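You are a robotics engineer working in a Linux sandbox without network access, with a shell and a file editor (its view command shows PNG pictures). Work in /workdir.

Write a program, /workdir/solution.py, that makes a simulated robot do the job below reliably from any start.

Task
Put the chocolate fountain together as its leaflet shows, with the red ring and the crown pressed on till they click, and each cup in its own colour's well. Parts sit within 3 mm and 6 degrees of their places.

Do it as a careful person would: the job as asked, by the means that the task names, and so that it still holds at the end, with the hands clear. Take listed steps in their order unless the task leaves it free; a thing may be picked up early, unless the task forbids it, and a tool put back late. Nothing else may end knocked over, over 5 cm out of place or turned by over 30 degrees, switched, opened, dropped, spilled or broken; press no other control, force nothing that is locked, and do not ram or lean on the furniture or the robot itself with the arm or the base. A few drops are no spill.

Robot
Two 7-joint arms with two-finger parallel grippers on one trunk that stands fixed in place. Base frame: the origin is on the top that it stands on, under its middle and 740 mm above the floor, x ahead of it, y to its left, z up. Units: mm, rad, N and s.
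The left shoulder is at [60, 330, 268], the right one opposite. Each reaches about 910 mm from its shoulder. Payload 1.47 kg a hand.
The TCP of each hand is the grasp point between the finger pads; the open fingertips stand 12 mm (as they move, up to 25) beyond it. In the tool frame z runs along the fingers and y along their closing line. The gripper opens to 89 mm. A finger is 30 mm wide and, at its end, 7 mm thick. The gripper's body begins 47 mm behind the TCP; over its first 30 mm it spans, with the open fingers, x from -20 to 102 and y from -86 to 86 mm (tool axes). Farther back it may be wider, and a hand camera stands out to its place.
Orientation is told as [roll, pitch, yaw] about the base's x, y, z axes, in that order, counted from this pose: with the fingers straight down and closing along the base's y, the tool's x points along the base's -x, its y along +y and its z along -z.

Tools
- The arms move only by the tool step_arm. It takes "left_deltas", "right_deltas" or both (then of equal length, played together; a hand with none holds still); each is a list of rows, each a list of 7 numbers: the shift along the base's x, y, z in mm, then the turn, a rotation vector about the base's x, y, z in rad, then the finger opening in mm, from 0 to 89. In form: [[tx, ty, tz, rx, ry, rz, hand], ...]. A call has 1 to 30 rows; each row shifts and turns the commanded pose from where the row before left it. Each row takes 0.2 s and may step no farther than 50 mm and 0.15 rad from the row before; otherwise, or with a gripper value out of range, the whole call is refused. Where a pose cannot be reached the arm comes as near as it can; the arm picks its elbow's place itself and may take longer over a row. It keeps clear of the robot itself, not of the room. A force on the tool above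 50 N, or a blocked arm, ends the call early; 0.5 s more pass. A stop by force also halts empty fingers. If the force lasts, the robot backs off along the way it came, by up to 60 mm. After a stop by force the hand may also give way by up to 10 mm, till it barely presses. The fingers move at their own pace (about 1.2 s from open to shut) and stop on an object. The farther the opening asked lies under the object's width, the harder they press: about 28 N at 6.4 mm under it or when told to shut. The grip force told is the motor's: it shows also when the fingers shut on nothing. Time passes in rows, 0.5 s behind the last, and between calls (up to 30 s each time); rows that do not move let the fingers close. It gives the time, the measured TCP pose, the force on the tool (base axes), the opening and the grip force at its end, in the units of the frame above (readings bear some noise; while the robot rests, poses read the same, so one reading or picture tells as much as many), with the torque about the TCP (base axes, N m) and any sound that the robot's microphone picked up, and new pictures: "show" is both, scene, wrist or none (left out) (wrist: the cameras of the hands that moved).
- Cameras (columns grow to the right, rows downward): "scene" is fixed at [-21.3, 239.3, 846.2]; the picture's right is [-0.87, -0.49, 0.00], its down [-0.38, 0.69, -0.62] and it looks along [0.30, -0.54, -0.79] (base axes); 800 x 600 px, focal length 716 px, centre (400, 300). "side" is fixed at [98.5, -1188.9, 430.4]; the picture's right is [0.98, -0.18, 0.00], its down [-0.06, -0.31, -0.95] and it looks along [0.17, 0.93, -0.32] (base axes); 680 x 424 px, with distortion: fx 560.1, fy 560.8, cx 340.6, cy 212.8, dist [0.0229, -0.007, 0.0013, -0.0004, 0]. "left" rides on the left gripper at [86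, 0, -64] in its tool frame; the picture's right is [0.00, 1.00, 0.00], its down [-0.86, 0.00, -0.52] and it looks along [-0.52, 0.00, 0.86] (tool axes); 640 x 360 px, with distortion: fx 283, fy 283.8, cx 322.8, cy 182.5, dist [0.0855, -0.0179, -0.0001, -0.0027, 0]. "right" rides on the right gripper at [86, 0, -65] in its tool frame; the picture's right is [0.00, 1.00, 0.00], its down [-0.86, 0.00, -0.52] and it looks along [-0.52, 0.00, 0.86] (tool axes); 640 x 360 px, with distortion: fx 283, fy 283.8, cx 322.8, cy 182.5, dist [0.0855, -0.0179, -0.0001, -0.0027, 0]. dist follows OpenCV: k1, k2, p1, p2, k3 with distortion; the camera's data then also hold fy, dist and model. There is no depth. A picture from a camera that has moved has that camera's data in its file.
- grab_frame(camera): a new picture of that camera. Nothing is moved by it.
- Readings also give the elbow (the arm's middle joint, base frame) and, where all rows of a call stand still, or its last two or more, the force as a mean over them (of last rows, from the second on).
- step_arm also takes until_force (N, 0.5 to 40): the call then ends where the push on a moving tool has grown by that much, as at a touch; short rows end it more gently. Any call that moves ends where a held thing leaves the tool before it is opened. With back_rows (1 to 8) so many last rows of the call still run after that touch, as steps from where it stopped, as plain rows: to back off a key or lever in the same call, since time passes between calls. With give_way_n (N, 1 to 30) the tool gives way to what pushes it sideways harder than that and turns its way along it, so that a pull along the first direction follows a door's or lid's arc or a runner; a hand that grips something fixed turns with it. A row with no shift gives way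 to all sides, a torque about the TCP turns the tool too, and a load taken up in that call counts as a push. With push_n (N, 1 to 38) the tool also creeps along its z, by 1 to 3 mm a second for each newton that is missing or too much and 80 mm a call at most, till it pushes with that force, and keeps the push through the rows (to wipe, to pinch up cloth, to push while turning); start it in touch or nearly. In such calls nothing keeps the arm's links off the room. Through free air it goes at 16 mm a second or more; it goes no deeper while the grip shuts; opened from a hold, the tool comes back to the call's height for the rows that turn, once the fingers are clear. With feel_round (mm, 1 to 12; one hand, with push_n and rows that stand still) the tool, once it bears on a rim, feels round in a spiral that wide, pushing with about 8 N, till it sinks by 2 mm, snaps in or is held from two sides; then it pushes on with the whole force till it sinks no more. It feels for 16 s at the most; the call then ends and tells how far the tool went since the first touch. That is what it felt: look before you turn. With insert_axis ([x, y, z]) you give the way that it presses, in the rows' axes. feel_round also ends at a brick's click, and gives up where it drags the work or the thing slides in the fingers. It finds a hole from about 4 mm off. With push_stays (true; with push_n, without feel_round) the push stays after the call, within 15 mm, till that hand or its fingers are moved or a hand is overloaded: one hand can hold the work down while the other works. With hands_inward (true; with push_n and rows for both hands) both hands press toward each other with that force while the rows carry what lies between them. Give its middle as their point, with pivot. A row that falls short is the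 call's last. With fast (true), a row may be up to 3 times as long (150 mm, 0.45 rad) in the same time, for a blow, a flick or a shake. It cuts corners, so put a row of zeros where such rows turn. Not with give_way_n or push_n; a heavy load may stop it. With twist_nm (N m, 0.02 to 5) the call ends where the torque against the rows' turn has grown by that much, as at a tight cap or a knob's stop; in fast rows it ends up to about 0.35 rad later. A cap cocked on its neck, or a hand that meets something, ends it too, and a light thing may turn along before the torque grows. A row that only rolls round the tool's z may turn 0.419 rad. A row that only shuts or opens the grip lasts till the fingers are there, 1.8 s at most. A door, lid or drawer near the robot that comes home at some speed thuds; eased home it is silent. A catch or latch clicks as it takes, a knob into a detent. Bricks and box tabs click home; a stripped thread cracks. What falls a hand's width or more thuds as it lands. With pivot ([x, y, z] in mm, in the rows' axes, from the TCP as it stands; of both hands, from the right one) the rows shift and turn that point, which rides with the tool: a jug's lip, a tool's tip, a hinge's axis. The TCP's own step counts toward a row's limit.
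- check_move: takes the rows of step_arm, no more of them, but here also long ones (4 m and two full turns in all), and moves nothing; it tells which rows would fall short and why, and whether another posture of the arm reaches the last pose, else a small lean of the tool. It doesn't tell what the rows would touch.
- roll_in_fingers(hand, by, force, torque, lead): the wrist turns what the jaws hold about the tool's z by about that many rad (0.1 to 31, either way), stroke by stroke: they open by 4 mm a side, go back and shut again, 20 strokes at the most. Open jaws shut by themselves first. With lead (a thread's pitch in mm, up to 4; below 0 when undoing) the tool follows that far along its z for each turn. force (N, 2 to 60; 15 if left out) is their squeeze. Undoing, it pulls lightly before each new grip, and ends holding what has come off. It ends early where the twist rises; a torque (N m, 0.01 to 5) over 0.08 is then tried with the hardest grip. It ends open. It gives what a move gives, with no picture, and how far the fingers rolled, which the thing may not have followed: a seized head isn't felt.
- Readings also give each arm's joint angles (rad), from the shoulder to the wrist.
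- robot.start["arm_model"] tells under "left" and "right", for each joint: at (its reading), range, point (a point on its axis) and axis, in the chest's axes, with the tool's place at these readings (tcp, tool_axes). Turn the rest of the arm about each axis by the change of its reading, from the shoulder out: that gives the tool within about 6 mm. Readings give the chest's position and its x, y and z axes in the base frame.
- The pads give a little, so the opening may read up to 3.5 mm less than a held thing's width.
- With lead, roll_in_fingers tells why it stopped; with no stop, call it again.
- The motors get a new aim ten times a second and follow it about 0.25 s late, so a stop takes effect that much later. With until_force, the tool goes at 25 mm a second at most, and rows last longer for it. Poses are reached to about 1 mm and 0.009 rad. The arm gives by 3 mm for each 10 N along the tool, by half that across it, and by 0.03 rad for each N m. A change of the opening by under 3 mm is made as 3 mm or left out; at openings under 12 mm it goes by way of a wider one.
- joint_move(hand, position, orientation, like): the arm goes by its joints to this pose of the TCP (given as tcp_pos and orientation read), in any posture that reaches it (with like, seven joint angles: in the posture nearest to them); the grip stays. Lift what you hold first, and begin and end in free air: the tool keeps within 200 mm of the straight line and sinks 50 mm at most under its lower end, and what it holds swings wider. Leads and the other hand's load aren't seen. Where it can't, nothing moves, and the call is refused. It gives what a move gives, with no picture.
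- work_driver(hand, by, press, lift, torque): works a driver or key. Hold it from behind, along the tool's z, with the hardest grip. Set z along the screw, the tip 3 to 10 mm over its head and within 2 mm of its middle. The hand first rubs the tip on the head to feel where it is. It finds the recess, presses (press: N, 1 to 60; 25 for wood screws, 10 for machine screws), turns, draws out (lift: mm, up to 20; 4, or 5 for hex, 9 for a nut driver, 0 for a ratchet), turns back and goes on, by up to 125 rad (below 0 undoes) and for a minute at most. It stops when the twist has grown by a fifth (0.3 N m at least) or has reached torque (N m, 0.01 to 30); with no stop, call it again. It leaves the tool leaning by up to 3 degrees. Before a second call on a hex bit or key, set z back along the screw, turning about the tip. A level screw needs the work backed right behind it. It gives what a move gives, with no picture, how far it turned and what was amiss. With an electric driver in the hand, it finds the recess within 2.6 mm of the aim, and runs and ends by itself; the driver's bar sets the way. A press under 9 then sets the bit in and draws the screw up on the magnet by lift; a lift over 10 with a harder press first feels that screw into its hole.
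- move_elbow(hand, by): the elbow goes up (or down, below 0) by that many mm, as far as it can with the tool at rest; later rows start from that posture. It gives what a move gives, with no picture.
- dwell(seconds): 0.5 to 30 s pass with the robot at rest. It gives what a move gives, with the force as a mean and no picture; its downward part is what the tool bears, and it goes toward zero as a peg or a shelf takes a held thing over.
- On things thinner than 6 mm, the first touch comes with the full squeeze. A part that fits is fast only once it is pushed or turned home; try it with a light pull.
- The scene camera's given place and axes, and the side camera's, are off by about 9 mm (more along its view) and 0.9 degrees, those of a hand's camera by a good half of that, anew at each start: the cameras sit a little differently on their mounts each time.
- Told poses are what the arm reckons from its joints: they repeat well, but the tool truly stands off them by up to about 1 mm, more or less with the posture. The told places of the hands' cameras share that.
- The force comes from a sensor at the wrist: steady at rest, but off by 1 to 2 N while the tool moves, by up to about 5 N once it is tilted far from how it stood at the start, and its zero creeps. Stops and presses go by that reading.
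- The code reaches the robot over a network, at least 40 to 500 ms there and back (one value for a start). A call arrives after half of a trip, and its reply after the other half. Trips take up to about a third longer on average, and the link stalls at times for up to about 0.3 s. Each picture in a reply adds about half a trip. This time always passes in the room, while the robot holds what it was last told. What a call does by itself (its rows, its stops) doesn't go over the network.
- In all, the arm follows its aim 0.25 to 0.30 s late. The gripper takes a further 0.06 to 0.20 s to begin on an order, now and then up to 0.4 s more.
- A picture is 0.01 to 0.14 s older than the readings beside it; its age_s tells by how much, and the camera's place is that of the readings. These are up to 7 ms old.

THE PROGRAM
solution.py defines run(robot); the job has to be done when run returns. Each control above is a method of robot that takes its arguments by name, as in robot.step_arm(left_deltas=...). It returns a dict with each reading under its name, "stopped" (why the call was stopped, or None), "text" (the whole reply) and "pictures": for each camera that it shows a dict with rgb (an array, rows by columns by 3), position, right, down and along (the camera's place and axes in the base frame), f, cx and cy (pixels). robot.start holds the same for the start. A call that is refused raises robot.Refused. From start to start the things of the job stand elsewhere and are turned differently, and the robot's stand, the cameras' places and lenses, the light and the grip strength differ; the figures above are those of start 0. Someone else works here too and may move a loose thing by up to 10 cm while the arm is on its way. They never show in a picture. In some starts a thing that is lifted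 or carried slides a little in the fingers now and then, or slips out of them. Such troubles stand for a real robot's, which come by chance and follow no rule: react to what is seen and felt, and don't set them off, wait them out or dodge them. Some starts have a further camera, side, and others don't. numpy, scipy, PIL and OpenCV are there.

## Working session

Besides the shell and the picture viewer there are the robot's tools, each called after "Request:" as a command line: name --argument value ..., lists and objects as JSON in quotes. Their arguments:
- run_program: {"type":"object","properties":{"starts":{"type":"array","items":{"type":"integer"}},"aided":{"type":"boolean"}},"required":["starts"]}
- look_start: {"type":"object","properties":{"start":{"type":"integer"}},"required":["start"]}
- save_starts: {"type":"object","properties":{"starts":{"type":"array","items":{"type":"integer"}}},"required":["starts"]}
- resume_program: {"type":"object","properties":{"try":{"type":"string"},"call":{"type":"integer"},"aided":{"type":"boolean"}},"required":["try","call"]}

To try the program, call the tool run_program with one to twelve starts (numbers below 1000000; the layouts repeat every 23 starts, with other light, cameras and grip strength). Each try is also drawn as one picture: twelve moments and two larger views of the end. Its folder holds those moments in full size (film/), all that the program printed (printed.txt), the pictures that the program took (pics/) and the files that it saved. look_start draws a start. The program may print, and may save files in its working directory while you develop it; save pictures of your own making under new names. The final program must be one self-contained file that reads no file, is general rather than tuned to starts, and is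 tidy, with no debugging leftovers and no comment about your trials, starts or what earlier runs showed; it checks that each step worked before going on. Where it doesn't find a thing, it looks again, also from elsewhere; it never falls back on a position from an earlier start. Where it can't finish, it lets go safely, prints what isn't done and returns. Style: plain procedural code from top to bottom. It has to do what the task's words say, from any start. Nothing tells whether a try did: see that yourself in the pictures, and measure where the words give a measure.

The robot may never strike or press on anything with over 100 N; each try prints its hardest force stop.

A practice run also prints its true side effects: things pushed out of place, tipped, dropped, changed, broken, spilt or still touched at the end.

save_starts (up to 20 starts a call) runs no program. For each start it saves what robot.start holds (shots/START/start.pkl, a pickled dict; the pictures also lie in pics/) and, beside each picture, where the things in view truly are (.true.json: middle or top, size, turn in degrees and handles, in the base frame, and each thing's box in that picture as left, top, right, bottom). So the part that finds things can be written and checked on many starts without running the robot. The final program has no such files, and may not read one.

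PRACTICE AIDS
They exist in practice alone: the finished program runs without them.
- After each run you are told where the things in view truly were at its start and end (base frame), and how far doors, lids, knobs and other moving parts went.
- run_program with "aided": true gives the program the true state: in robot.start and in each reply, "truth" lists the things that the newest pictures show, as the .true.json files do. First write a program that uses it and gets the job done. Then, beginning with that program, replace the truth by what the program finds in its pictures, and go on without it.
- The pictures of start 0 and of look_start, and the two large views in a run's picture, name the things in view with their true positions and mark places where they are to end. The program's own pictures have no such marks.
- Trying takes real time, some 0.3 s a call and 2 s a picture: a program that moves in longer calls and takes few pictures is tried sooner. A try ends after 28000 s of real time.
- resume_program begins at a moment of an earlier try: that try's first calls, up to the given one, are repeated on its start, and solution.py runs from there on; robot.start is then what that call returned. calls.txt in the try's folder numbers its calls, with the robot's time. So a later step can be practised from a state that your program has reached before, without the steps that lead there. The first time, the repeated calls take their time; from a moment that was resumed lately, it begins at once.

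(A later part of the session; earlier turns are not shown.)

```bash
cd /workdir; cat src/c_job.py
```

```text
from b_vision import *  # DEV
from devlog import *  # DEV


# ---------------------------------------------------------------- looking

POLE = (-20, 0, 70, 900)
CAMERA = np.array([86, 0, -65])
# Places of the hand camera, 400 mm up, with the way that it faces; between them they show the whole table.
LOOKOUTS = [(220, -620, 90), (380, -620, 90), (300, -540, 60), (300, -300, 60), (380, -460, 150), (220, 100, 270),
            (300, 180, 270), (380, 100, 270), (300, -60, 300), (220, -460, 270), (380, -140, 0), (220, -220, 60)]
STACK = ["bowl", "ring", "auger", "tower", "large tier", "medium tier", "small tier", "crown"]
YAWS = turn(2, np.radians(np.arange(0, 360, 10)))


def look(robot):
    play(robot, rows_for(np.zeros(3), np.zeros(3), state["opening"], 1), show="wrist")
    reading = state["reading"]
    record(reading)  # DEV
    return make_view(reading["pictures"]["right"], *tool_pose(), reading["right_gripper_width"])


def obstacles(*leave_out):
    things = {**state["loose"], "base": state["base"]}
    return [POLE] + [cylinder for name, place in things.items() if name not in leave_out and place is not None
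                     for cylinder in cylinders_of(name, place)]


def fountain_top():
    return max(top for _, _, _, top in cylinders_of("base", state["base"]))


def not_fitted():
    return [name for name in STACK + CUPS if name not in state["fitted"]]


def rise(robot, height):
    """Goes straight up; a stop that only tells of a changed load does not end the move."""
    goal = tool_pose()[0] + height * UP
    return move_to(robot, goal, step=15) or move_to(robot, goal, step=5)


def rise_clear(robot, level=200):
    """Takes the hand straight up above everything that stands on the table."""
    if tool_pose()[0][2] < level - 10:
        rise(robot, level - tool_pose()[0][2])


def views_of_table(robot):
    """Pictures from all the look-outs, shifted anew each time; parts as tall as the tower may stand anywhere."""
    rise_clear(robot)
    set_opening(robot, 0)
    cylinders, views = obstacles() + [(250, -250, 900, 140)], []
    aside, shift = np.radians([0, 15, -15, 30, -30]), 30 * min(state["surveys"], 1) * heading(2.4 * state["surveys"])
    for x, y, facing in LOOKOUTS:
        axes = turn(2, np.radians(facing) + aside) @ turn(1, 0.35) @ FINGERS_DOWN
        if go_to_any(robot, axes, shift + [x, y, 400] - axes @ CAMERA, 0, cylinders, 10 * np.abs(aside)):
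            views.append(look(robot))
    return views


def views_of_fountain(robot):
    """Close pictures of the fountain from three sides."""
    rise_clear(robot)
    set_opening(robot, 60)
    views, points = [], np.tile(state["base"][0] + (fountain_top() + 85) * UP, (12, 1))
    for axes in np.split(YAWS @ FINGERS_DOWN, 3):
        if go_to_any(robot, axes, points, 60, obstacles(), np.abs(np.arange(12) - 5.5)):
            views.append(look(robot))
    return views


def survey(robot):
    """Finds the base, the leaflet and the parts that are not yet fitted; returns its pictures if it found the base."""
    views = views_of_table(robot)
    if len(views) < 2:
        return []
    state["surveys"] += 1
    state["table colour"] = table_colour(views)
    base = state["base"]
    if base is None or rate(views, "base", base, 12)[0] < 0.5:
        base = find_base(views)
    note_sightings(views, "base", base, 16)
    calibrate()
    quality, base = rate(views, "base", base, 12)
    if quality < 0.5:
        return []
    state["base"] = base
    state["loose"] = find_parts(views, not_fitted(), cylinders_of("base", base) + [(*SHOULDER["right"][:2], 60, 0)])
    for name, place in state["loose"].items():
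        note_sightings(views, name, place, 5)
    calibrate()
    if not state["wells"]:
        state["wells"] = match_wells(views, base)
        (x, y, _), _, _ = find_leaflet(views)[0]
        state["leaflets"] = [(x - 5, y, LEAFLET[1] + 10), (x - 5, y + 1000, 400)]
    note("survey", len(views), quality, base[0], base[2], state["leaflets"][0], mount())  # DEV
    note("      ", *[f"{n[:2]} {p[0][0]:.0f},{p[0][1]:.0f} {max(q for q, r, m in state['rated'] if m == n):.2f}{'' if is_upright(p) else ' LYING' if is_lying(p) else ' INVERTED'}" for n, p in state["loose"].items()])  # DEV
    return views


def study_base(robot):
    """Measures the base's place from close by, which also settles the camera's calibration; returns the pictures."""
    views = views_of_fountain(robot)
    note_sightings(views, "base", state["base"], 8)
    calibrate()
    state["base"] = fit(views, "base", state["base"], span_for("base", state["base"], 8))[0]
    note("study", len(views), state["base"][0], state["base"][2], mount())  # DEV
    return views


def see_fountain(view):
    """Brings the fountain's place up to date; tells whether it shows near where it was, or is hidden there."""
    if len(expected_edges(view, "base", state["base"])[0]) < 80:
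        return True
    place, share = fit_sparingly(view, "base", state["base"], [[2, 2, 0, 0, 0, 0.015], [8, 8, 0, 0, 0, 0.05]])
    note("   fountain", share, place[0] - state["base"][0], place[2] - state["base"][2])  # DEV
    if share > 0.4:
        state["base"] = place
    return share > 0.4


def is_seated(views, name):
    """Whether the pictures show a part on its seat; one that stands too high or upside down is noted as loose."""
    seat = state["base"][0] + seat_of(name, state["base"][2])
    place, shares = fit(views, name, upright(seat), [1.5, 1.5, 25, 0, 0, np.pi * (name == "auger")])
    quality, over = quality_of(views, name, place, shares), place[0][2] - seat[2]
    note("   seated", quality, place[0] - seat)  # DEV
    place = pointed_rightly(views, name, place)
    if quality > 0.52 and over > (4 if is_upright(place) else -6):
        state["loose"][name] = place
    return quality > 0.4 and -6 < over <= 4 and is_upright(place)


# ---------------------------------------------------------------- holding and carrying

# The width between the pads, and the height of the fingertips over the part's foot.
GRASP = {"base": (34, 55), "bowl": (42, 6), "ring": (44, 1.5), "auger": (25.6, 55), "tower": (40.7, 88),
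         "large tier": (54.5, 17), "medium tier": (48.5, 16.5), "small tier": (43, 16.5), "crown": (49.5, 6),
         "cup": (40, 13)}
# How far a part may be from its place in the fingers: if it has stayed, slid down, or slid and tipped.
SLIDES = [[1, 1, 0, 0, 0, 0.1], [1.5, 1.5, 12, 0, 0, 0.4], [6, 2, 12, 0.05, 0.25, 0.4]]
CARRY_HEIGHTS = np.arange(50, 330, 15)


def width_of(name):
    return GRASP[shape_of(name)][0]


def hold_for(name, lean):
    """The place of a part in the tool's frame when the hand takes it at this lean."""
    width, tips = GRASP[shape_of(name)]
    axes = (turn(1, lean) @ FINGERS_DOWN).T
    return tip_reach(width) * UP - (tips + 15 * abs(np.sin(lean))) * axes[:, 2], axes, 0.0


def tool_for(point, yaw):
    """The tool's pose that brings the held part's foot upright to this point."""
    axes = yaw @ state["hold"][1].T
    return point - axes @ state["hold"][0], axes


def held_place():
    tcp, axes = tool_pose()
    return tcp + axes @ state["hold"][0], axes @ state["hold"][1], state["hold"][2]


def gripping():
    """Whether anything at all is squeezed between the fingers."""
    reading = state["reading"]
    return reading["right_finger_force"] > 5 and reading["right_gripper_width"] > state["opening"] + 1


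def holding(name):
    return abs(state["reading"]["right_gripper_width"] + 1.5 - width_of(name)) < 4


def see_held(view, name, spans):
    """Brings the held part's place in the fingers up to date; tells whether it shows there."""
    spans = np.array(spans) * [shows_top(view, name, held_place()), 1, 1, 1, 1, name == "auger"]
    (origin, part_axes, spin), share = fit_sparingly(view, name, held_place(), spans)
    tcp, axes = tool_pose()
    note("   held", share, (origin - held_place()[0]) @ part_axes, (held_place()[1].T @ part_axes)[0, 2], state["reading"]["right_gripper_width"])  # DEV
    if share > 0.35:
        state["hold"] = (origin - tcp) @ axes, axes.T @ part_axes, spin
    return share > 0.35


def behind_load(view, name):
    """The view with what the held part covers marked as hidden."""
    origin, axes, _ = held_place()
    rims = [(r + 3) * heading(np.arange(0, 6.2, 0.2)) + z * UP for r, z in SECTION[shape_of(name)]]
    return dict(view, load=origin + np.vstack(rims) @ axes.T)


def load_balls(name):
    """Balls round the held part, in the tool's frame."""
    balls = [(*((r - 6) * heading(angle) + z * UP), 7) for r, z in SECTION[shape_of(name)] if r > 10
             for angle in np.arange(0, 6.2, 0.78)]
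    return carried(np.array(balls), *state["hold"][:2])


def table_station(name, point):
    """A part's place on the table, the least and greatest height over it, the opening, and what is in the way."""
    hover = max(height_of(name) - GRASP[shape_of(name)][1] + 50, 100)
    return point, 0, hover, width_of(name) + state["spare opening"], obstacles(name)


def free_spot(name, near):
    """A point among the parts' places on the table, with room round it for this part and the hand."""
    points = np.array([(x, y, 0) for x in range(150, 400, 10) for y in range(-600, -50, 10)], float)
    room = gap_to_room(np.c_[points, 0 * points[:, 0]][:, None], obstacles(name))
    from_column = np.linalg.norm((points - SHOULDER["right"])[:, :2], axis=1)
    merit = np.minimum(room, 100) + 0.5 * np.minimum(from_column, 280) - 0.1 * np.linalg.norm(points - near, axis=1)
    return points[np.argmax(merit)]


def seat_station(name):
    """The same for a part's seat. Where the palm would meet the fountain's top, the part is let go that much higher."""
    seat, opening = state["base"][0] + seat_of(name, state["base"][2]), width_of(name) + 8
    if name in CUPS:
        return seat, 0, 90, opening, [c for c in obstacles(name) if np.hypot(*(seat[:2] - c[:2])) > 5]
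    origin, axes, _ = state["hold"]
    palm = (np.array([[-20, 0, -47], [20, 0, -47]]) - origin) @ axes[:, 2]
    top = fountain_top() - seat[2]
    return seat, max(top + 3 - palm.min(), 0), top + 40, opening, obstacles(name, "base")


def resting_yaws():
    """The ways for the held part to be put down: upright, or on its side if the hand holds it upside down."""
    fingers = state["hold"][1][2]
    return YAWS if fingers[2] < 0 else YAWS @ turn(1, np.copysign(np.pi / 2, fingers[0]))


def resting_station(name, near):
    """The station at which to put the held part down on the table."""
    height = 0 if resting_yaws() is YAWS else LYING_RADIUS[shape_of(name)]
    return table_station(name, free_spot(name, near) + height * UP)


def plan_station(point, low, high, opening, cylinders, yaws=None):
    """Ways to move the hold up and down at a station: postures at the top, with their yaws, clearances and costs."""
    yaws = resting_yaws() if yaws is None else yaws
    tcp, axes = tool_for(point, yaws)
    lines = tcp[:, None] + np.linspace(low, high, 4)[:, None] * UP
    q, index, gap, cost = free_postures(axes, lines, opening, cylinders, state["shunned"])
    return q, yaws[index], gap, cost


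def shun(yaw):
    """Makes the planner avoid this yaw and those near it."""
    state["shunned"] = state["shunned"] + 12 * (YAWS[:, :, 1] @ yaw[:, 1] > 0.8)


def carry_path(name, start, end):
    """Postures and tool poses that take a part upright and low between two postures, over bare table for choice."""
    cylinders, load, along = obstacles(name), load_balls(name), np.linspace(0, 1, 21)
    q = np.linspace(start, end, len(along))
    origins, frames = link_frames(q)
    column = SHOULDER["right"] * [1, 1, 0]
    x, y, z = (origins[:, 7] + frames[:, 7] @ state["hold"][0] - column).T
    turned = frames[:, 7] @ state["hold"][1]
    if turned[[0, -1], 2, 2].min() < 0.7:
        return None
    yaw = np.unwrap(np.arctan2(turned[:, 1, 0] - turned[:, 0, 1], turned[:, 0, 0] + turned[:, 1, 1]))
    radius, bearing, yaw = (v[0] + along * (v[-1] - v[0]) for v in (np.hypot(x, y), np.arctan2(y, x), yaw))
    ways = []
    for bulge in (0, 50, -50, 100, -100, 150):
        points = column + (radius + bulge * np.sin(np.pi * along))[:, None] * heading(bearing)
        tcp, axes = tool_for(points, turn(2, yaw))
        raised = tcp[:, None] + CARRY_HEIGHTS[:, None] * UP
        gaps = hand_clearance(raised, axes[:, None], width_of(name), cylinders, load)
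        needed = np.maximum(((gaps < 15) * (CARRY_HEIGHTS + 15)).max(1), np.where(along < 1, CARRY_HEIGHTS[0], z[-1]))
        heights = (needed - 600 * np.maximum(np.abs(along[:, None] - along) - along[1], 0)).max(1)
        over_things = gap_to_room(carried(load, tcp, axes), cylinders) < 8
        if heights.max() <= CARRY_HEIGHTS[-1]:
            risk = np.linalg.norm(np.diff(points, axis=0), axis=1) @ (50 + heights + 150 * over_things)[1:]
            ways.append((risk, tcp + heights[:, None] * UP, axes))
    for _, tcp, axes in sorted(ways, key=first):
        path, reached = follow(q, tcp, axes)
        smooth = reached.all() and np.abs(np.diff(path, axis=0)).max() < 0.4
        if smooth and arm_clearance(path, width_of(name), cylinders, load).min() > 0:
            return path, tcp, axes
    return None


def plan_carry(name, starts, costs, station):
    """The best carry from one of these postures to a station, or None if there is no room at either end.

    Returns the index of its start, its last posture with that one's yaw and clearance, and its upright path if any."""
    ends, yaws, gaps, end_costs = plan_station(*station)
    cost = joint_distance(starts[:, None], ends) + costs[:, None] + end_costs
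    fallback = None
    for _ in range(8 if cost.size else 0):
        i, j = np.unravel_index(np.argmin(cost), cost.shape)
        plan = i, ends[j], yaws[j], gaps[j], carry_path(name, starts[i], ends[j])
        if plan[4] is not None:
            return plan
        fallback = fallback or plan
        cost += 20 * np.outer(joint_distance(starts, starts[i]) < 2.5, joint_distance(ends, ends[j]) < 2.5)
    return fallback


def plan_grasp(name, point):
    """Chooses a hold that leaves room to take, carry and fit a part; returns the posture and yaw over it, or None."""
    leans = (0.7, 0.5, 0.85, -0.7, -0.5, -0.85, 0.3, 0) if name in CUPS else (0, 0.2, -0.2, 0.35, -0.35)
    choices = []
    for rank, lean in enumerate(leans):
        state["hold"] = hold_for(name, lean)
        starts, yaws, gaps, costs = plan_station(*table_station(name, point))
        if not len(starts):
            continue
        costs = costs + 0.25 * joint_distance(starts, joints())
        i, room = np.argmin(costs), ENOUGH_ROOM
        if name != "base":
            plan = plan_carry(name, starts, costs, seat_station(name))
            if plan is None:
                continue
            i, room = plan[0], min(plan[3], ENOUGH_ROOM) - 10 * (plan[4] is None)
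        choices.append((min(room, gaps[i], 10) - 0.4 * rank, lean, starts[i], yaws[i]))
        if min(room, gaps[i]) > 8:
< truncated lines 322-382 >
... UP, yaw)):
        return yaw
    shun(yaw)
    return None


def go_down_to(robot, name, place, yaw):
    """Lowers the open hand round a part, looking on the way; returns the part's place, or None if it has gone."""
    views = []
    for height in (20, 0):
        views.append(look(robot))
        quality, found = rate(views[-1:], name, place, 8)
        note("   seen", quality, found[0] - place[0])  # DEV
        if quality < least_quality(name, place) - 0.1:
            return None
        note_sightings(views[-1:], name, found, 2)
        calibrate()
        found = rate(views, name, place, 8)[1]
        place, yaw = found, found[1] @ place[1].T @ yaw
        settle_at(robot, *tool_for(place[0] + (held_place()[0][2] - place[0][2]) * UP, yaw))
        if not move_to(robot, *tool_for(place[0] + height * UP, yaw), step=4, until_force=6):
            note("   blocked", held_place()[0])  # DEV
            state["spare opening"] = 7
            shun(yaw)
            return None
    if settle_at(robot, *tool_for(place[0], yaw)):
        return place
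    note("   short", held_place()[0])  # DEV
    shun(yaw)
    return None


def grasp(robot, name, place):
    """Takes hold of a part; tells whether it is in the fingers."""
    plan = plan_grasp(name, place[0]) if is_upright(place) else plan_turning_grasp(name, place)
    if plan is None:
        state["spare opening"] = 7
        state["loose"].pop(name, None)
        return False
    (posture, yaw), (point, _, hover, opening, _) = plan, table_station(name, place[0])
    set_opening(robot, opening)
    if not (travel(robot, posture, obstacles()) and settle_at(robot, *tool_for(point + hover * UP, yaw))):
        note("   not reached", state["reading"]["stopped"])  # DEV
        shun(yaw)
        return False
    state["loose"].pop(name, None)
    place = go_down_to(robot, name, place, yaw)
    if place is not None:
        set_opening(robot, width_of(name) - 9)
        if holding(name):
            turned = place[1].T @ yaw
            state["hold"] = (*state["hold"][:2], place[2] - np.arctan2(turned[1, 0], turned[0, 0]))
            see_held(look(robot), name, [[3, 2, 0, 0, 0, 0.3]])
            return True
        note("   no grip", state["reading"]["right_gripper_width"])  # DEV
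        set_opening(robot, opening)
    rise(robot, point[2] + hover - held_place()[0][2])
    return False


# ---------------------------------------------------------------- fitting a part

CLICKING = ("ring", "crown")


def force():
    return np.array(state["reading"]["right_force"], float) - state["free force"]


def note_free_force():
    state["free force"] = np.array(state["reading"]["right_force"], float)


def clicked():
    return "snap" in state["heard"]


def lower(robot, point, yaw):
    """Lowers the held part's foot to the point, or till it touches something; tells whether it touched."""
    height = held_place()[0][2] - point[2]
    for over in np.linspace(height, 0, int(abs(height) / 30) + 2)[1:]:
        if not move_to(robot, *tool_for(point + over * UP, yaw), step=2, until_force=5):
            return True
    return False


def press(robot, limit, depth, keep_place=0.0):
    """Presses down in small steps and gives way sideways, till a click, the force limit or the depth; eases off."""
    start = tool_pose()[0]
    for _ in range(int(0.7 * limit + depth)):
        back = start - tool_pose()[0]
        if clicked() or force()[2] > limit or back[2] > depth:
            break
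        aside = np.clip(0.1 * force()[:2] + keep_place * back[:2], -1, 1)
        play(robot, rows_for(np.r_[aside, -1.2], np.zeros(3), state["opening"], 2))
        trace.append(force().round().astype(int).tolist())  # DEV
    note("   pressed", tool_pose()[0] - start, state["heard"], len(trace), trace[-4:]); trace.clear()  # DEV
    for _ in range(3):
        if force()[2] > 3:
            play(robot, rows_for(0.3 * force()[2] * UP, np.zeros(3), state["opening"], 2))


def feel_for_hole(robot):
    rows = [[0, 0, 0, 0, 0, 0, float(state["opening"])]] * 5
    play(robot, rows, push_n=10, feel_round=4, insert_axis=[0, 0, -1])
    note("   felt", held_place()[0])  # DEV


def work_home(robot, name, seat, low, yaw):
    """Lowers the held part onto its seat, and feels for the way where it catches; tells whether it got there."""
    aim = seat + (low if low > 0 else -5) * UP
    twists = [0.22, 0.22, -0.66, -0.22] if name == "auger" else []
    for remedy in twists + ["press", "press", "feel"] + twists + ["press", None]:
        touched = lower(robot, aim, yaw)
        over = held_place()[0][2] - seat[2] - low
        note("   lowered", touched, held_place()[0] - seat, state["heard"])  # DEV
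        if not holding(name):
            return False
        if not touched:
            return over < 5
        if over < 3 or clicked():
            if low == 0:
                press(robot, 25 if name in CLICKING else 7, 3)
            return True
        if remedy == "press":
            press(robot, 10, 3)
            aim[:2] = held_place()[0][:2]
        elif remedy == "feel":
            feel_for_hole(robot)
            aim[:2] = held_place()[0][:2]
        elif remedy:
            rise(robot, 3)
            yaw = turn(2, remedy) @ yaw
            move_to(robot, *tool_for(held_place()[0], yaw))
    return False


def centre_on_pin(robot):
    """Turns the seated auger to both ends of its play on the hex pin, and leaves it halfway between them."""
    rise(robot, 1)
    pivot, ends = (held_place()[0] - tool_pose()[0]).tolist(), []
    for way in (1, -1):
        play(robot, [[0, 0, 0, 0, 0, 0.016 * way, float(state["opening"])]] * 30, twist_nm=0.06, pivot=pivot)
        ends.append(tool_pose()[1])
    back = Rotation.from_matrix(ends[0] @ ends[1].T).as_rotvec()[2] / 2
    note("   play", np.degrees(2 * back))  # DEV
    play(robot, rows_for(np.zeros(3), back * UP, state["opening"], 2), pivot=pivot)


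def press_till_click(robot, name):
    """Presses on a seated part's upper rim with the fingertips, each time from another side, till it clicks."""
    (inner, _), (outer, top) = SECTION[name][:2]
    for _ in range(4):
        if clicked():
            break
        point = state["base"][0] + (SEAT[name] + top) * UP
        opening = max(inner + outer - 7, 36)
        state["hold"] = tip_reach(opening) * UP, FINGERS_DOWN, 0.0
        rise(robot, point[2] + 30 - held_place()[0][2])
        set_opening(robot, opening)
        postures_over, yaws, _, costs = plan_station(point, 0, 30, opening, obstacles("base"))
        if not len(costs):
            break
        best = np.argmin(costs + 3 * joint_distance(postures_over, joints()))
        shun(yaws[best])
        if joint_distance(postures_over[best], joints()) > 0.5 and not travel(robot, postures_over[best], obstacles()):
            continue
        settle_at(robot, *tool_for(point + 30 * UP, yaws[best]))
        see_fountain(look(robot))
        point[:2] = state["base"][0][:2]
        settle_at(robot, *tool_for(point + 14 * UP, yaws[best]))
        note_free_force()
        lower(robot, point - 3 * UP, yaws[best])
        press(robot, 42, held_place()[0][2] - point[2] + 6, keep_place=0.6)


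def insert(robot, name):
    """Takes the held part to its seat; tells whether it got there. If not, the hand is clear of the fountain."""
    yaw = carry(robot, name, seat_station(name))
    if yaw is None:
        return False
    for nearer in (50, 60) if name in CUPS else (28, 30):
        view = look(robot)
        if not (holding(name) and see_held(view, name, SLIDES) and see_fountain(behind_load(view, name))):
            break
        seat, low, high, _, _ = seat_station(name)
        settle_at(robot, *tool_for(seat + (high - nearer) * UP, yaw))
    else:
        note_free_force()
        state["heard"] = ""
        if work_home(robot, name, seat, low, yaw):
            return True
    seat, _, high, _, _ = seat_station(name)
    rise(robot, seat[2] + high - held_place()[0][2])
    shun(yaw)
    return False


def let_go(robot, name):
    """Opens the fingers and lifts them clear of the part."""
    set_opening(robot, width_of(name) + 8)
    rise(robot, max(height_of(name) - GRASP[shape_of(name)][1] + 30, 80))


def set_down_here(robot):
    """Lowers whatever is in the fingers till it rests on something, and lets it go."""
    if gripping():
        move_to(robot, tool_pose()[0] * [1, 1, 0] + 25 * UP, step=4, until_force=5)
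        set_opening(robot, min(state["reading"]["right_gripper_width"] + 10, 89))
        rise(robot, 100)


def put_down(robot, name):
    """Puts the held part on a free spot of the table; failing that, sets it down where it is."""
    station = resting_station(name, held_place()[0])
    point = station[0]
    for _ in range(3):
        yaw = carry(robot, name, station) if gripping() else None
        if yaw is not None and gripping():
            for height in (40, 15):
                see_held(look(robot), name, SLIDES)
                settle_at(robot, *tool_for(point + height * UP, yaw))
            lower(robot, point - 10 * UP, yaw)
            note("   put down", held_place()[0])  # DEV
            let_go(robot, name)
            return
    set_down_here(robot)


def fit_part(robot, name):
    """Takes a part and puts it on its seat; tells whether it is seen there. One that isn't upright is only turned."""
    place = state["loose"][name]
    if not grasp(robot, name, place):
        print(f"The {name} was not taken; trying again")
        return False
    state["shunned"] = np.zeros(len(YAWS))
    if not is_upright(place):
        print(f"The {name} is not upright; turning it")
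        rise(robot, 100)
        put_down(robot, name)
        return False
    if not any(holding(name) and insert(robot, name) for _ in range(2)):
        print(f"The {name} did not go in; putting it down" if gripping() else f"The {name} left the fingers")
        put_down(robot, name)
        return False
    if name == "auger":
        centre_on_pin(robot)
    let_go(robot, name)
    return is_seated([look(robot)], name)


# ---------------------------------------------------------------- the job

WELL_ROOM = 155


def distances_from_column(origin, spin):
    wells = origin[..., None, :] + WELL_RADIUS * heading(np.asarray(spin)[..., None] + WELL_ANGLES)
    return wells, np.linalg.norm((wells - SHOULDER["right"])[..., :2], axis=-1)


def roomier_stand():
    """A small shift and turn of the base that leaves the hand room between the wells and the arm's column."""
    origin, _, spin = state["base"]
    shifts = np.arange(-44, 45, 2)
    x, y, turned = (a.ravel() for a in np.meshgrid(shifts, shifts, np.linspace(-0.44, 0.44, 23)))
    middles = origin + np.stack([x, y, 0 * x], 1)
    wells, distances = distances_from_column(middles, spin + turned)
    bulk_moved = np.linalg.norm(middles - origin + 27 * (heading(spin + turned) - heading(spin)), axis=1)
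    cost = (np.maximum(WELL_ROOM - distances, 0) ** 2).sum(1) + np.hypot(x, y) + 40 * np.abs(turned)
    cost += 1e6 * (np.maximum(np.hypot(x, y), bulk_moved) > 44)
    for cx, cy, radius, _ in obstacles("base"):
        gap = np.minimum(np.hypot(middles[:, 0] - cx, middles[:, 1] - cy) - 66,
                         np.hypot(wells[..., 0] - cx, wells[..., 1] - cy).min(1) - 24) - radius
        cost += 0.5 * np.maximum(35 - gap, 0) ** 2 + 1e6 * (gap < 8)
    best, staying = np.argmin(cost), np.argmin(np.hypot(x, y) + np.abs(turned))
    note("stand", distances[staying], distances[best], x[best], y[best], turned[best])  # DEV
    return (middles[best], turned[best]) if cost[best] < cost[staying] - 60 else None


def make_room(robot):
    """Slides the base a little by its boss, with half its weight taken, if its wells are too near the arm."""
    state["spare opening"] = 16
    for _ in range(3):
        stand = roomier_stand()
        if stand is None:
            return
        if grasp(robot, "base", state["base"]):
            break
        survey(robot)
        study_base(robot)
    else:
        return
    note_free_force()
    axes = tool_pose()[1]
    play(robot, rows_for(2.4 * UP, np.zeros(3), state["opening"], 2))
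    play(robot, rows_for(stand[0] - held_place()[0] * [1, 1, 0], stand[1] * UP, state["opening"], 2), until_force=15)
    note("   slid", force(), state["reading"]["stopped"])  # DEV
    play(robot, rows_for(np.clip([0.15, 0.15, 0.3] * force(), -4, 4), np.zeros(3), state["opening"], 2))
    set_opening(robot, 50)
    turned = Rotation.from_matrix(tool_pose()[1] @ axes.T).as_rotvec()[2]
    state["base"] = upright(held_place()[0] * [1, 1, 0], state["base"][2] + turned)
    state["surveys"] += 1
    study_base(robot)


def cups_in_turn():
    """The cups, those first whose wells leave the hand least room."""
    distances = distances_from_column(state["base"][0], state["base"][2])[1] - [0, 20, 0]
    return sorted(CUPS, key=lambda cup: np.interp(state["wells"][cup], WELL_ANGLES, distances))


def do_step(robot, name):
    """Fits one part, and looks for it anew whenever it is not where it should be; tells whether it is home."""
    state["shunned"], state["heard"], state["spare opening"] = np.zeros(len(YAWS)), "", 16
    for _ in range(13):
        if name in state["loose"]:
            seated = fit_part(robot, name)
        else:
            survey(robot)
            views = study_base(robot)
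            seated = name not in state["loose"] and is_seated(views, name)
        if seated:
            state["fitted"].append(name)
            if name in CLICKING:
                press_till_click(robot, name)
                rise(robot, 60)
                if not clicked():
                    print(f"Not done: the {name} was not heard to click")
            return True
    return False


def assemble(robot):
    park_left_arm(robot)
    if not any(survey(robot) for _ in range(3)):
        print("The fountain's base was not found")
        return
    study_base(robot)
    make_room(robot)
    for name in STACK:
        if not do_step(robot, name):
            return
    placed = [cup for cup in cups_in_turn() if do_step(robot, cup)]
    views = study_base(robot)
    for cup in placed:
        if not is_seated(views, cup):
            state["fitted"].remove(cup)
            do_step(robot, cup)


def run(robot):
    state.update(reading=robot.start, opening=89, heard="", leaflets=[(430, -150, 800)], mount=np.zeros(6),
                 sightings=[], surveys=0, base=None, wells={}, loose={}, fitted=[], shunned=np.zeros(len(YAWS)))
    try:
        (lying_experiment if START >= 3000 else cup_experiment if START >= 2000 else experiment if START >= 1000 else assemble)(robot)  # DEV
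        # FINAL assemble(robot)
    except robot.Refused as refusal:
        print("A move was refused:", refusal)
        set_down_here(robot)
    finally:  # DEV
        dump()  # DEV
    rise_clear(robot, 340)
    print("Not done: " + ", ".join(not_fitted()) if not_fitted() else "All parts are seen in their places")
```

```bash
cd /workdir; python3 dev/sheet.py 029_start128 52 53 54 55 2>&1 | tail -3; cat dev/sheet.py | head -30; ls runs/029_start128; grep -n "" runs/029_start128/calls.txt | sed -n 1,5p
```

```text
import sys,glob,json,cv2,numpy as np
# run, first index, last index, [step], [cols]
d='/workdir/runs/'+sys.argv[1]
P=sorted(glob.glob(d+'/pics/*_right.png'),key=lambda p:int(p.split('/')[-1].split('_')[0]))
def num(p): return int(p.split('/')[-1].split('_')[0])
if len(sys.argv)==2:
    print(' '.join(f"{num(p)}:{','.join(str(int(v)) for v in json.load(open(p[:-4]+'.json'))['position'])}" for p in P)); sys.exit()
want=[int(x) for a in sys.argv[2:] for x in (range(int(a.split('-')[0]),int(a.split('-')[1])+1) if '-' in a else [a])]
T=[]
for p in P:
    if num(p) in want:
        t=cv2.resize(cv2.imread(p),(400,225),interpolation=cv2.INTER_AREA); t=np.uint8(255*(t/255)**0.75); cv2.putText(t,str(num(p)),(5,22),0,0.7,(255,255,255),2); T.append(t)
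T+=[0*T[0]]*(-len(T)%4)
cv2.imwrite('/tmp/sheet.png',np.vstack([np.hstack(T[i:i+4]) for i in range(0,len(T),4)]))
calls.txt
film
film.png
log.pkl
notes.txt
pics
printed.txt
solution.py
1:1 4.0 s step_arm
2:2 6.2 s step_arm
3:3 8.1 s joint_move
4:4 9.0 s step_arm
5:5 11.4 s joint_move
```

```bash
cd /workdir; sed -n 318,386p src/c_job.py; cat src/a_motion.py
```

```text
                continue
            i, room = plan[0], min(plan[3], ENOUGH_ROOM) - 10 * (plan[4] is None)
        choices.append((min(room, gaps[i], 10) - 0.4 * rank, lean, starts[i], yaws[i]))
        if min(room, gaps[i]) > 8:
            break
    if not choices:
        return None
    _, lean, posture, yaw = max(choices, key=first)
    state["hold"] = hold_for(name, lean)
    note(name, "lean", lean, _)  # DEV
    return posture, yaw


def plan_turning_grasp(name, place):
    """The same for a part that lies or stands upside down: the hand leans, so that it can give it a quarter turn."""
    choices, deeper = [], 9 if name in CUPS else 0
    for rank, lean in enumerate((-0.8, 0.8, -0.65, 0.65, -1, 1, -0.5, 0.5, -1.2, 1.2, -1.4, 1.4)):
        origin, axes, spin = hold_for(name, lean)
        state["hold"] = origin - 7 * (abs(lean) - 0.8) * UP + deeper * axes[:, 2], axes, spin
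        ways = place[1] @ turn(2, [0, np.pi])
        if not is_lying(place):
            state["hold"], ways = end_for_end(name, state["hold"]), YAWS @ place[1]
        q, yaws, gaps, costs = plan_station(*table_station(name, place[0]), ways)
        end_gaps = plan_station(*resting_station(name, place[0]))[2] if len(q) else []
        if len(end_gaps):
            best = np.argmin(costs + 0.25 * joint_distance(q, joints()))
            choices.append((min(gaps[best], max(end_gaps), 10) - 0.4 * rank, state["hold"], q[best], yaws[best]))
    if not choices:
        return None
    _, state["hold"], posture, yaw = max(choices, key=first)
    note(name, "lying lean", np.arcsin(state["hold"][1][0, 2]), _)  # DEV
    return posture, yaw


def follow_path(robot, path, tcp, axes):
    """Moves the tool slowly through these poses, and keeps the arm to the postures planned for them."""
    for part in np.array_split(np.arange(len(path)), 5):
        rows, (here, here_axes) = [], tool_pose()
        for k in part:
            spin = Rotation.from_matrix(axes[k] @ here_axes.T).as_rotvec()
            rows += rows_for(tcp[k] - here, spin, state["opening"], 20)
            here, here_axes = tcp[k], axes[k]
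        if not play(robot, rows):
            return False
        trace.append((round(float(np.abs(joints() - path[part[-1]]).max()), 2), round(float(np.linalg.norm(tool_pose()[0] - here))), round(float(held_place()[0][2]))))  # DEV
        if links_apart(joints(), path[part[-1]]) > 20:
            step_joints(robot, path[part[-1]])
        if state["reading"]["stopped"] or np.linalg.norm(tool_pose()[0] - here) > 10:
            return False
    return True


def carry(robot, name, station):
    """Takes the held part to the top of a station; returns the yaw at which it got there, or None."""
    plan = plan_carry(name, joints()[None], np.zeros(1), station)
    if plan is None:
        return None
    _, posture, yaw, _, path = plan
    if path is None:
        rise_clear(robot)
        arrived = gripping() and travel(robot, posture, obstacles(name), load_balls(name))
    else:
        arrived = follow_path(robot, *path)
    note("   carried", arrived, path is not None, plan[3], trace, state["reading"]["stopped"]); trace.clear()  # DEV
    if arrived and settle_at(robot, *tool_for(station[0] + station[2] * UP, yaw)):
        return yaw
    shun(yaw)
    return None

"""Assemble the chocolate fountain with the right arm and its hand camera. Units: mm, rad, N."""
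import cv2
import numpy as np
from scipy.ndimage import gaussian_filter1d
from scipy.optimize import least_squares, linear_sum_assignment
from scipy.spatial.transform import Rotation

UP = np.array([0.0, 0.0, 1.0])
FINGERS_DOWN = np.diag([-1.0, 1.0, -1.0])

# ---------------------------------------------------------------- the arm

SHOULDER = {"left": np.array([60.0, 330, 268]), "right": np.array([60.0, -330, 268])}
MIRROR = {"left": np.array([-1, 1, -1, 1, -1, 1, -1]), "right": np.ones(7)}
UPPER_ARM = np.array([52.5, 0, 293])
FOREARM = np.array([-77.5, 0, 342.5])
WRIST_TO_TCP = np.array([-76, 0, 246.8])
JOINT_LOW = np.array([-2.95, -1.75, -2.95, 0.3, -2.95, -1.55, -2.92])
JOINT_HIGH = np.array([2.95, 1.75, 2.95, 3.0, 2.95, 2.9, 2.92])
# Capsules round the links: link, one end, other end, radius.
CAPSULES = [
    (0, (0, 0, -260), (0, 0, -190), 70), (0, (0, 0, -160), (0, 0, -130), 58),
    (1, (0, 5, -108), (0, -8, 0), 56), (1, (0, 0, -40), (0, 31, 0), 52),
    (2, (0, 76, 0), (0, 74, 100), 52), (2, (0, 60, 105), (0, 0, 110), 48), (2, (0, 0, 40), (0, 0, 170), 44),
    (3, (0, 0, 170), (52, 5, 293), 46),
    (4, (0, 5, 0), (0, -70, 0), 43), (4, (0, -65, 0), (-70, -50, 70), 36), (4, (-77, 0, 90), (-77, 0, 170), 42),
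    (5, (0, 0, -170), (0, -55, -70), 38), (5, (0, -55, -70), (0, -55, 0), 32),
    (6, (0, -40, 0), (5, 7, 0), 42), (6, (0, 0, 0), (-76, 0, 0), 38), (6, (-76, 0, -10), (-76, 0, 80), 39),
]
ARM_BALLS = np.array([(link, *point, radius) for link, a, b, radius in CAPSULES
                      for point in np.linspace(a, b, int(np.linalg.norm(np.subtract(a, b)) / 32) + 2)])
ARM_LINK = ARM_BALLS[:, 0].astype(int)
SELF_MARGIN, ENOUGH_ROOM = 15, 15

state = {"random": np.random.default_rng(0)}


def first(items):
    return items[0]


def turn(axis, angle):
    """Rotation matrices about the x (0), y (1) or z (2) axis."""
    angle = np.asarray(angle, float)
    i, j = (axis + 1) % 3, (axis + 2) % 3
    out = np.zeros(angle.shape + (3, 3))
    out[..., axis, axis] = 1
    out[..., i, i] = out[..., j, j] = np.cos(angle)
    out[..., j, i] = np.sin(angle)
    out[..., i, j] = -np.sin(angle)
    return out


def link_frames(q, hand="right"):
    """Origins and axes of the foot, the six links and the tool."""
    q = np.asarray(q, float) * MIRROR[hand] + [0, 0, 0, 0, 0, 0, np.pi]
    axes = [turn(2, 0 * q[..., 0])]
    for j in range(7):
        axes.append(axes[-1] @ turn(1 if j % 2 else 2, q[..., j]))
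    shoulder = SHOULDER[hand] + 0 * q[..., :3]
    elbow = shoulder + axes[3] @ UPPER_ARM
    wrist = elbow + axes[4] @ FOREARM
    tcp = wrist + axes[6] @ WRIST_TO_TCP
    return np.stack([shoulder] * 4 + [elbow, wrist, wrist, tcp], -2), np.stack(axes, -3)


def postures(tcp, axes):
    """Postures of the right arm for each of these tool poses, with the index of the pose that each reaches."""
    q7 = np.linspace(-2.85, 2.85, 58)
    link6 = axes[:, None] @ turn(2, -q7 - np.pi)
    d = np.einsum("nkji,nj->nki", link6, SHOULDER["right"] - tcp) + WRIST_TO_TCP
    a, b = np.linalg.norm(UPPER_ARM), np.linalg.norm(FOREARM)
    bend = np.arccos(UPPER_ARM[2] / a) + np.arccos(FOREARM[2] / b)
    found = []
    with np.errstate(invalid="ignore"):
        q4 = np.arccos(((d * d).sum(-1) - a * a - b * b) / (2 * a * b)) + bend
        u = -FOREARM - turn(1, -q4) @ UPPER_ARM
        roll = np.arcsin(-d[..., 1] / u[..., 0])
        for q5 in (roll, np.pi - roll):
            q6 = np.arctan2(u[..., 0] * np.cos(q5), u[..., 2]) - np.arctan2(d[..., 0], d[..., 2])
            m = link6 @ turn(1, -q6) @ turn(2, -q5) @ turn(1, -q4)
            for s in (1, -1):
                found.append(np.stack([np.arctan2(s * m[..., 1, 2], s * m[..., 0, 2]), s * np.arccos(m[..., 2, 2]),
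                                       np.arctan2(s * m[..., 2, 1], -s * m[..., 2, 0]), q4, q5, q6, q7 + 0 * q4], -1))
        q = (np.concatenate(found, 1) + np.pi) % (2 * np.pi) - np.pi
    allowed = ((q > JOINT_LOW) & (q < JOINT_HIGH)).all(-1)
    return q[allowed], np.nonzero(allowed)[0]


def follow(q, tcp, axes):
    """The postures once the tool has gone on to these poses with least motion of the joints, and which got there."""
    for _ in range(30):
        origins, frames = link_frames(q)
        error = np.hstack([tcp - origins[:, 7], 150 * np.cross(frames[:, 7], axes, axis=-2).sum(-1)])
        size = np.linalg.norm(error, axis=1) + 1e-9
        if size.max() < 1:
            break
        spin = np.stack([frames[:, j + 1, :, 1 if j % 2 else 2] for j in range(7)], 1)
        jacobian = np.concatenate([np.cross(spin, origins[:, 7:] - origins[:, 1:]), 300 * spin], -1)
        wanted = (error * np.minimum(20 / size, 1)[:, None])[..., None]
        q = q + (jacobian @ np.linalg.solve(jacobian.swapaxes(1, 2) @ jacobian + 10 * np.eye(6), wanted))[..., 0]
    return q, size < 3


def tip_reach(opening):
    """How far the fingertips stand beyond the TCP."""
    return np.sqrt(55 ** 2 - (opening / 2 - 9) ** 2) - 30


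def finger_balls(opening):
    tip, y = tip_reach(opening), opening / 2
    one = [(x, y + 3.5, tip - z, 3.5) for x in (-12, 0, 12) for z in (3, 13, 24, 36)]
    one += [(0, y + 5.5, tip - z, 7) for z in (17, 29, 41)] + [(x, y + 3, tip - 52, 7) for x in (-8, 8)]
    return np.vstack([one, np.array(one) * [1, -1, 1, 1]])


def palm_balls(opening):
    tip, y = tip_reach(opening), opening / 2
    side = [(0, y + 17, tip - 55, 9), (0, y + 31, tip - 72, 13), (0, y + 18, tip - 83, 10), (-9, 39, -58, 10),
            (9, 39, -58, 10), (0, 28, -69, 22), (0, 22, -95, 28), (0, 13, -125, 33)]
    middle = [(0, 0, -69, 22), (-37, 0, -88, 20), (-37, 0, -103, 20), (89, 0, -73, 17), (70, 0, -97, 10),
              (52, 0, -108, 10), (0, 0, -160, 39)]
    return np.vstack([side, np.array(side) * [1, -1, 1, 1], middle])


def carried(balls, origin, axes):
    """Balls given in a moving frame, in the base frame."""
    centres = origin[..., None, :] + balls[:, :3] @ axes.swapaxes(-1, -2)
    return np.concatenate([centres, balls[:, 3:] + 0 * centres[..., :1]], -1)


def arm_balls(q, hand="right"):
    origins, axes = link_frames(q, hand)
    local = ARM_BALLS[:, 1:] * [1, -1 if hand == "left" else 1, 1, 1]
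    return np.concatenate([carried(local[ARM_LINK == k], origins[..., k, :], axes[..., k, :, :]) for k in range(7)], -2)


def gap_between(a, b):
    """Least gap between two sets of balls."""
    a, b = a.astype(np.float32), b.astype(np.float32)
    p, q = a[..., :3], b[..., :3]
    square = (p * p).sum(-1)[..., None] + (q * q).sum(-1)[..., None, :] - 2 * p @ q.swapaxes(-1, -2)
    return (np.sqrt(np.abs(square)) - a[..., 3:] - b[..., None, :, 3]).min((-1, -2))


def gap_to_room(balls, cylinders):
    """Least gap from balls to upright cylinders (x, y, radius, top) and to the leaflets."""
    x, y, z, radius = np.moveaxis(balls.astype(np.float32), -1, 0)
    gap = np.full(x.shape, 999, np.float32)
    for cx, cy, r, top in np.array(cylinders, np.float32).reshape(-1, 4):
        side, over = np.hypot(x - cx, y - cy) - r, z - top
        gap = np.minimum(gap, np.where((side > 0) & (over > 0), np.hypot(side, over), np.maximum(side, over)))
    for foot_x, foot_y, half_width in state["leaflets"]:
        face = (foot_x - x) * 0.85 + z * 0.53
        gap = np.minimum(gap, np.maximum(np.maximum(face, z - 270), np.abs(y - foot_y) - half_width))
        gap = np.minimum(gap, np.maximum(foot_x + 160 - x, z - 380))
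    return (gap - radius).min(-1)


def hand_clearance(tcp, axes, opening, cylinders, load=None):
    """Clearance of the hand and what it holds; the palm has to stay well above the table as well."""
    palm, fingers = carried(palm_balls(opening), tcp, axes), carried(finger_balls(opening), tcp, axes)
    gap = np.minimum(gap_to_room(palm, cylinders), gap_to_room(fingers, cylinders) + 6)
    if load is not None:
        gap = np.minimum(gap, gap_to_room(carried(load, tcp, axes), cylinders))
    return np.minimum(gap, (palm[..., 2] - palm[..., 3]).min(-1) - 8)


def arm_clearance(q, opening, cylinders, load=None):
    """Clearance of the right arm from the room, from itself and from the left arm."""
    origins, axes = link_frames(q)
    arm = arm_balls(q)
    hand = np.vstack([palm_balls(opening), finger_balls(opening)[::3]] + ([] if load is None else [load]))
    hand = carried(hand, origins[:, 7], axes[:, 7])
    moving = arm[:, ARM_LINK >= 2]
    wrist = np.concatenate([arm[:, ARM_LINK == 6], hand], 1)
    own = np.min([gap_between(arm[:, ARM_LINK <= 3], wrist), gap_between(arm[:, ARM_LINK <= 2], arm[:, ARM_LINK == 5]),
                  gap_between(arm[:, ARM_LINK <= 1], arm[:, ARM_LINK == 4])], 0)
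    other = gap_between(np.concatenate([moving[:, ::2], hand[:, :23]], 1), state["left arm"])
    limits = np.minimum(q - JOINT_LOW, JOINT_HIGH - q).min(-1)
    return np.min([gap_to_room(moving, cylinders) - 12, (moving[..., 2] - moving[..., 3]).min(-1) - 35,
                   own - SELF_MARGIN, other - 35, 8 + 200 * limits], 0)


def free_postures(axes, lines, opening, cylinders, penalty):
    """Ways for the arm to follow one of several lines of points, each line with its own tool orientation.

    Returns the postures at the end of the line and, for each, its line's index, its clearance and a cost."""
    room = hand_clearance(lines, axes[:, None], opening, cylinders).min(1)
    roomy = np.nonzero(room > 0)[0]
    q, index = postures(lines[roomy, 0], axes[roomy])
    index = roomy[index]
    gap, awkward = room[index], 0.5 * np.abs(q[:, [2, 4]]).sum(1) + 4 * (np.abs(q[:, 6]) > 2.4)
    for k in range(lines.shape[1]):
        if len(q):
            q, reached = follow(q, lines[index, k], axes[index])
            gap = np.minimum(gap, arm_clearance(q, opening, cylinders)) - 999 * ~reached
            merit = np.minimum(gap, ENOUGH_ROOM) - penalty[index]
            kept = np.nonzero((gap > 0) & (merit > merit.max() - 10))[0]
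            kept = kept[np.argsort(gap[kept])[::-1][::len(kept) // 400 + 1]]
            q, index, gap, awkward = q[kept], index[kept], gap[kept], awkward[kept]
    return q, index, gap, awkward + penalty[index] - np.minimum(gap, ENOUGH_ROOM)


def joint_distance(a, b):
    return np.abs(a - b) @ [1, 1, 2, 1, 2, 1, 0.7]


def links_apart(a, b):
    """How far the elbow, the wrist or the tool stand apart in two postures."""
    return np.linalg.norm(link_frames(a)[0] - link_frames(b)[0], axis=-1).max()


# ---------------------------------------------------------------- moving

def joints():
    return np.array(state["reading"]["right_joint angles"], float)


def tool_pose(hand="right"):
    reading = state["reading"]
    return (np.array(reading[hand + "_tcp_pos"], float),
            Rotation.from_euler("xyz", reading[hand + "_orientation"]).as_matrix() @ FINGERS_DOWN)


def rows_for(shift, spin, opening, step):
    count = int(max(np.linalg.norm(shift) / step, np.linalg.norm(spin) / 0.1)) + 1
    return [[*(np.r_[shift, spin] / count).tolist(), float(opening)]] * count


def report_stop():
    print(f"A move ended early at {tool_pose()[0].round()}: {state['reading']['stopped'].split(';')[0]}")


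def play(robot, rows, hand="right", **options):
    """Plays rows; tells whether they ran to their end."""
    for k in range(0, len(rows), 30):
        state["reading"] = robot.step_arm(**{hand + "_deltas": rows[k:k + 30]}, **options)
        state["heard"] += str(state["reading"].get("heard", ""))
        if np.abs(state["reading"][hand + "_force"]).max() > 45 or "force" in str(state["reading"]["stopped"]) and "until_force" not in options: print("   STOP", sys._getframe(1).f_code.co_name, sys._getframe(2).f_code.co_name, state["reading"]["stopped"], state["reading"][hand + "_force"])  # DEV
        if state["reading"]["stopped"]:
            if not options:
                report_stop()
            return False
    return True


def move_to(robot, tcp, axes=None, step=25, **options):
    """Moves the right tool in a straight line; tells whether nothing stopped it."""
    here, here_axes = tool_pose()
    spin = np.zeros(3) if axes is None else Rotation.from_matrix(axes @ here_axes.T).as_rotvec()
    return play(robot, rows_for(tcp - here, spin, state["opening"], step), **options)


def settle_at(robot, tcp, axes):
    """Corrects the tool's pose till the readings agree with it."""
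    for _ in range(3):
        here, here_axes = tool_pose()
        if np.linalg.norm(here - tcp) < 0.5 and np.abs(here_axes - axes).max() < 0.005:
            break
        move_to(robot, tcp, axes, step=10)
    return np.linalg.norm(tool_pose()[0] - tcp) < 2


def set_opening(robot, opening):
    state["opening"] = opening
    play(robot, [[0, 0, 0, 0, 0, 0, float(opening)]])


def park_left_arm(robot):
    here = tool_pose("left")[0]
    lift = np.array([0, 0, max(380 - here[2], 0)])
    away = np.array([300, 430, 380]) - here - lift
    play(robot, rows_for(lift, np.zeros(3), 89, 40) + rows_for(away, np.zeros(3), 89, 40), "left")
    q = state["reading"]["left_joint angles"]
    state["left arm"] = np.vstack([arm_balls(q, "left"), carried(palm_balls(89), *tool_pose("left"))])[::2]


def route_clearance(route, cylinders, load):
    """Clearance along a route through joint space; more is asked of its middle than of its ends."""
    q = np.vstack([np.linspace(a, b, int(np.abs(b - a).max() / 0.07) + 2) for a, b in zip(route, route[1:])])
    origins, axes = link_frames(q)
    tcp, opening = origins[:, 7], state["reading"]["right_gripper_width"]
    from_ends = np.minimum(*(np.linalg.norm(origins[:, 4:] - origins[k, 4:], axis=-1).max(1) for k in (0, -1)))
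    hand = hand_clearance(tcp, axes[:, 7], opening, cylinders, load)
    arm = arm_clearance(q, opening, cylinders, load)
    low = carried(finger_balls(opening) if load is None else load, tcp, axes[:, 7])
    height = (low[..., 2] - low[..., 3]).min(1)
    slack = np.inf
    for gap, wanted in ((hand, 35), (arm, 10), (height, 150)):
        floor = min(gap[0], gap[-1], wanted) - 3
        slack = min(slack, (gap - np.minimum(floor + 0.15 * np.maximum(from_ends - 40, 0), wanted - 3)).min())
    return slack


def find_route(start, goal, cylinders, load):
    """A clear route through joint space, by way of one or two more postures if need be."""
    random = state["random"]
    route, slack = [start, goal], route_clearance([start, goal], cylinders, load)
    for k in range(1500):
        if slack >= 0:
            break
        if k % 2 and len(route) > 2:
            vias = [via + random.normal(0, 0.1, 7) for via in route[1:-1]]
        else:
            vias = [start + t * (goal - start) + random.normal(0, min(0.15 + k / 300, 0.9), 7)
                    for t in ([0.5] if k % 4 else [0.2, 0.8])]
        trial = [start, *np.clip(vias, JOINT_LOW, JOINT_HIGH), goal]
        trial_slack = route_clearance(trial, cylinders, load)
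        if trial_slack > slack:
            route, slack = trial, trial_slack
    if slack < 0: print("   route", k, round(float(slack), 1))  # DEV
    return route if slack > -8 else None


def step_joints(robot, q):
    """One move by the joints towards a posture; tells whether the robot accepted it."""
    origins, axes = link_frames(q)
    orientation = Rotation.from_matrix(axes[7] @ FINGERS_DOWN).as_euler("xyz")
    try:
        state["reading"] = robot.joint_move(hand="right", position=origins[7].tolist(),
                                            orientation=orientation.tolist(), like=q.tolist())
    except robot.Refused:
        print("   refused", joints().round(2), q.round(2), str(sys.exc_info()[1])[:160])  # DEV
        return False
    if links_apart(joints(), q) > 50 or state["reading"]["stopped"]: print("   landed off", round(links_apart(joints(), q)), (joints() - q).round(2), q.round(2), state["reading"]["stopped"])  # DEV
    if state["reading"]["stopped"]:
        report_stop()
    return True


def travel(robot, goal, cylinders, load=None):
    """Goes to a posture in short moves by the joints; plans anew where the arm strays from the route."""
    route = None
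    for _ in range(40):
        route = route or find_route(joints(), goal, cylinders, load)
        if route is None:
            return False
        here, target = route[:2]
        length = np.abs(target - here)[:6].max() + 1e-6
        for stride in (0.8, 0.4, 0.55, 0.25, 0.12):
            share = 1 / np.ceil(length / stride)
            route[0] = here + share * (target - here)
            if step_joints(robot, route[0]):
                break
        else:
            return False
        if state["reading"]["stopped"]:
            return False
        if links_apart(joints(), route[0]) > 60:
            if share == 1 and len(route) == 2:
                return False
            route = None
        elif share == 1:
            route = route[1:]
            if len(route) == 1:
                return True
    return False


def go_to_any(robot, axes, points, opening, cylinders, penalty):
    """Takes the empty hand to the handiest of several poses; tells whether it got there."""
    q, _, _, cost = free_postures(axes, points[:, None], opening, cylinders, penalty)
    cost = cost + 0.25 * joint_distance(q, joints())
    for _ in range(2):
        if len(q) and travel(robot, q[np.argmin(cost)], cylinders):
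            return True
        cost = cost + 20 * (joint_distance(q, q[np.argmin(cost)]) < 2) if len(q) else cost
    return False
```

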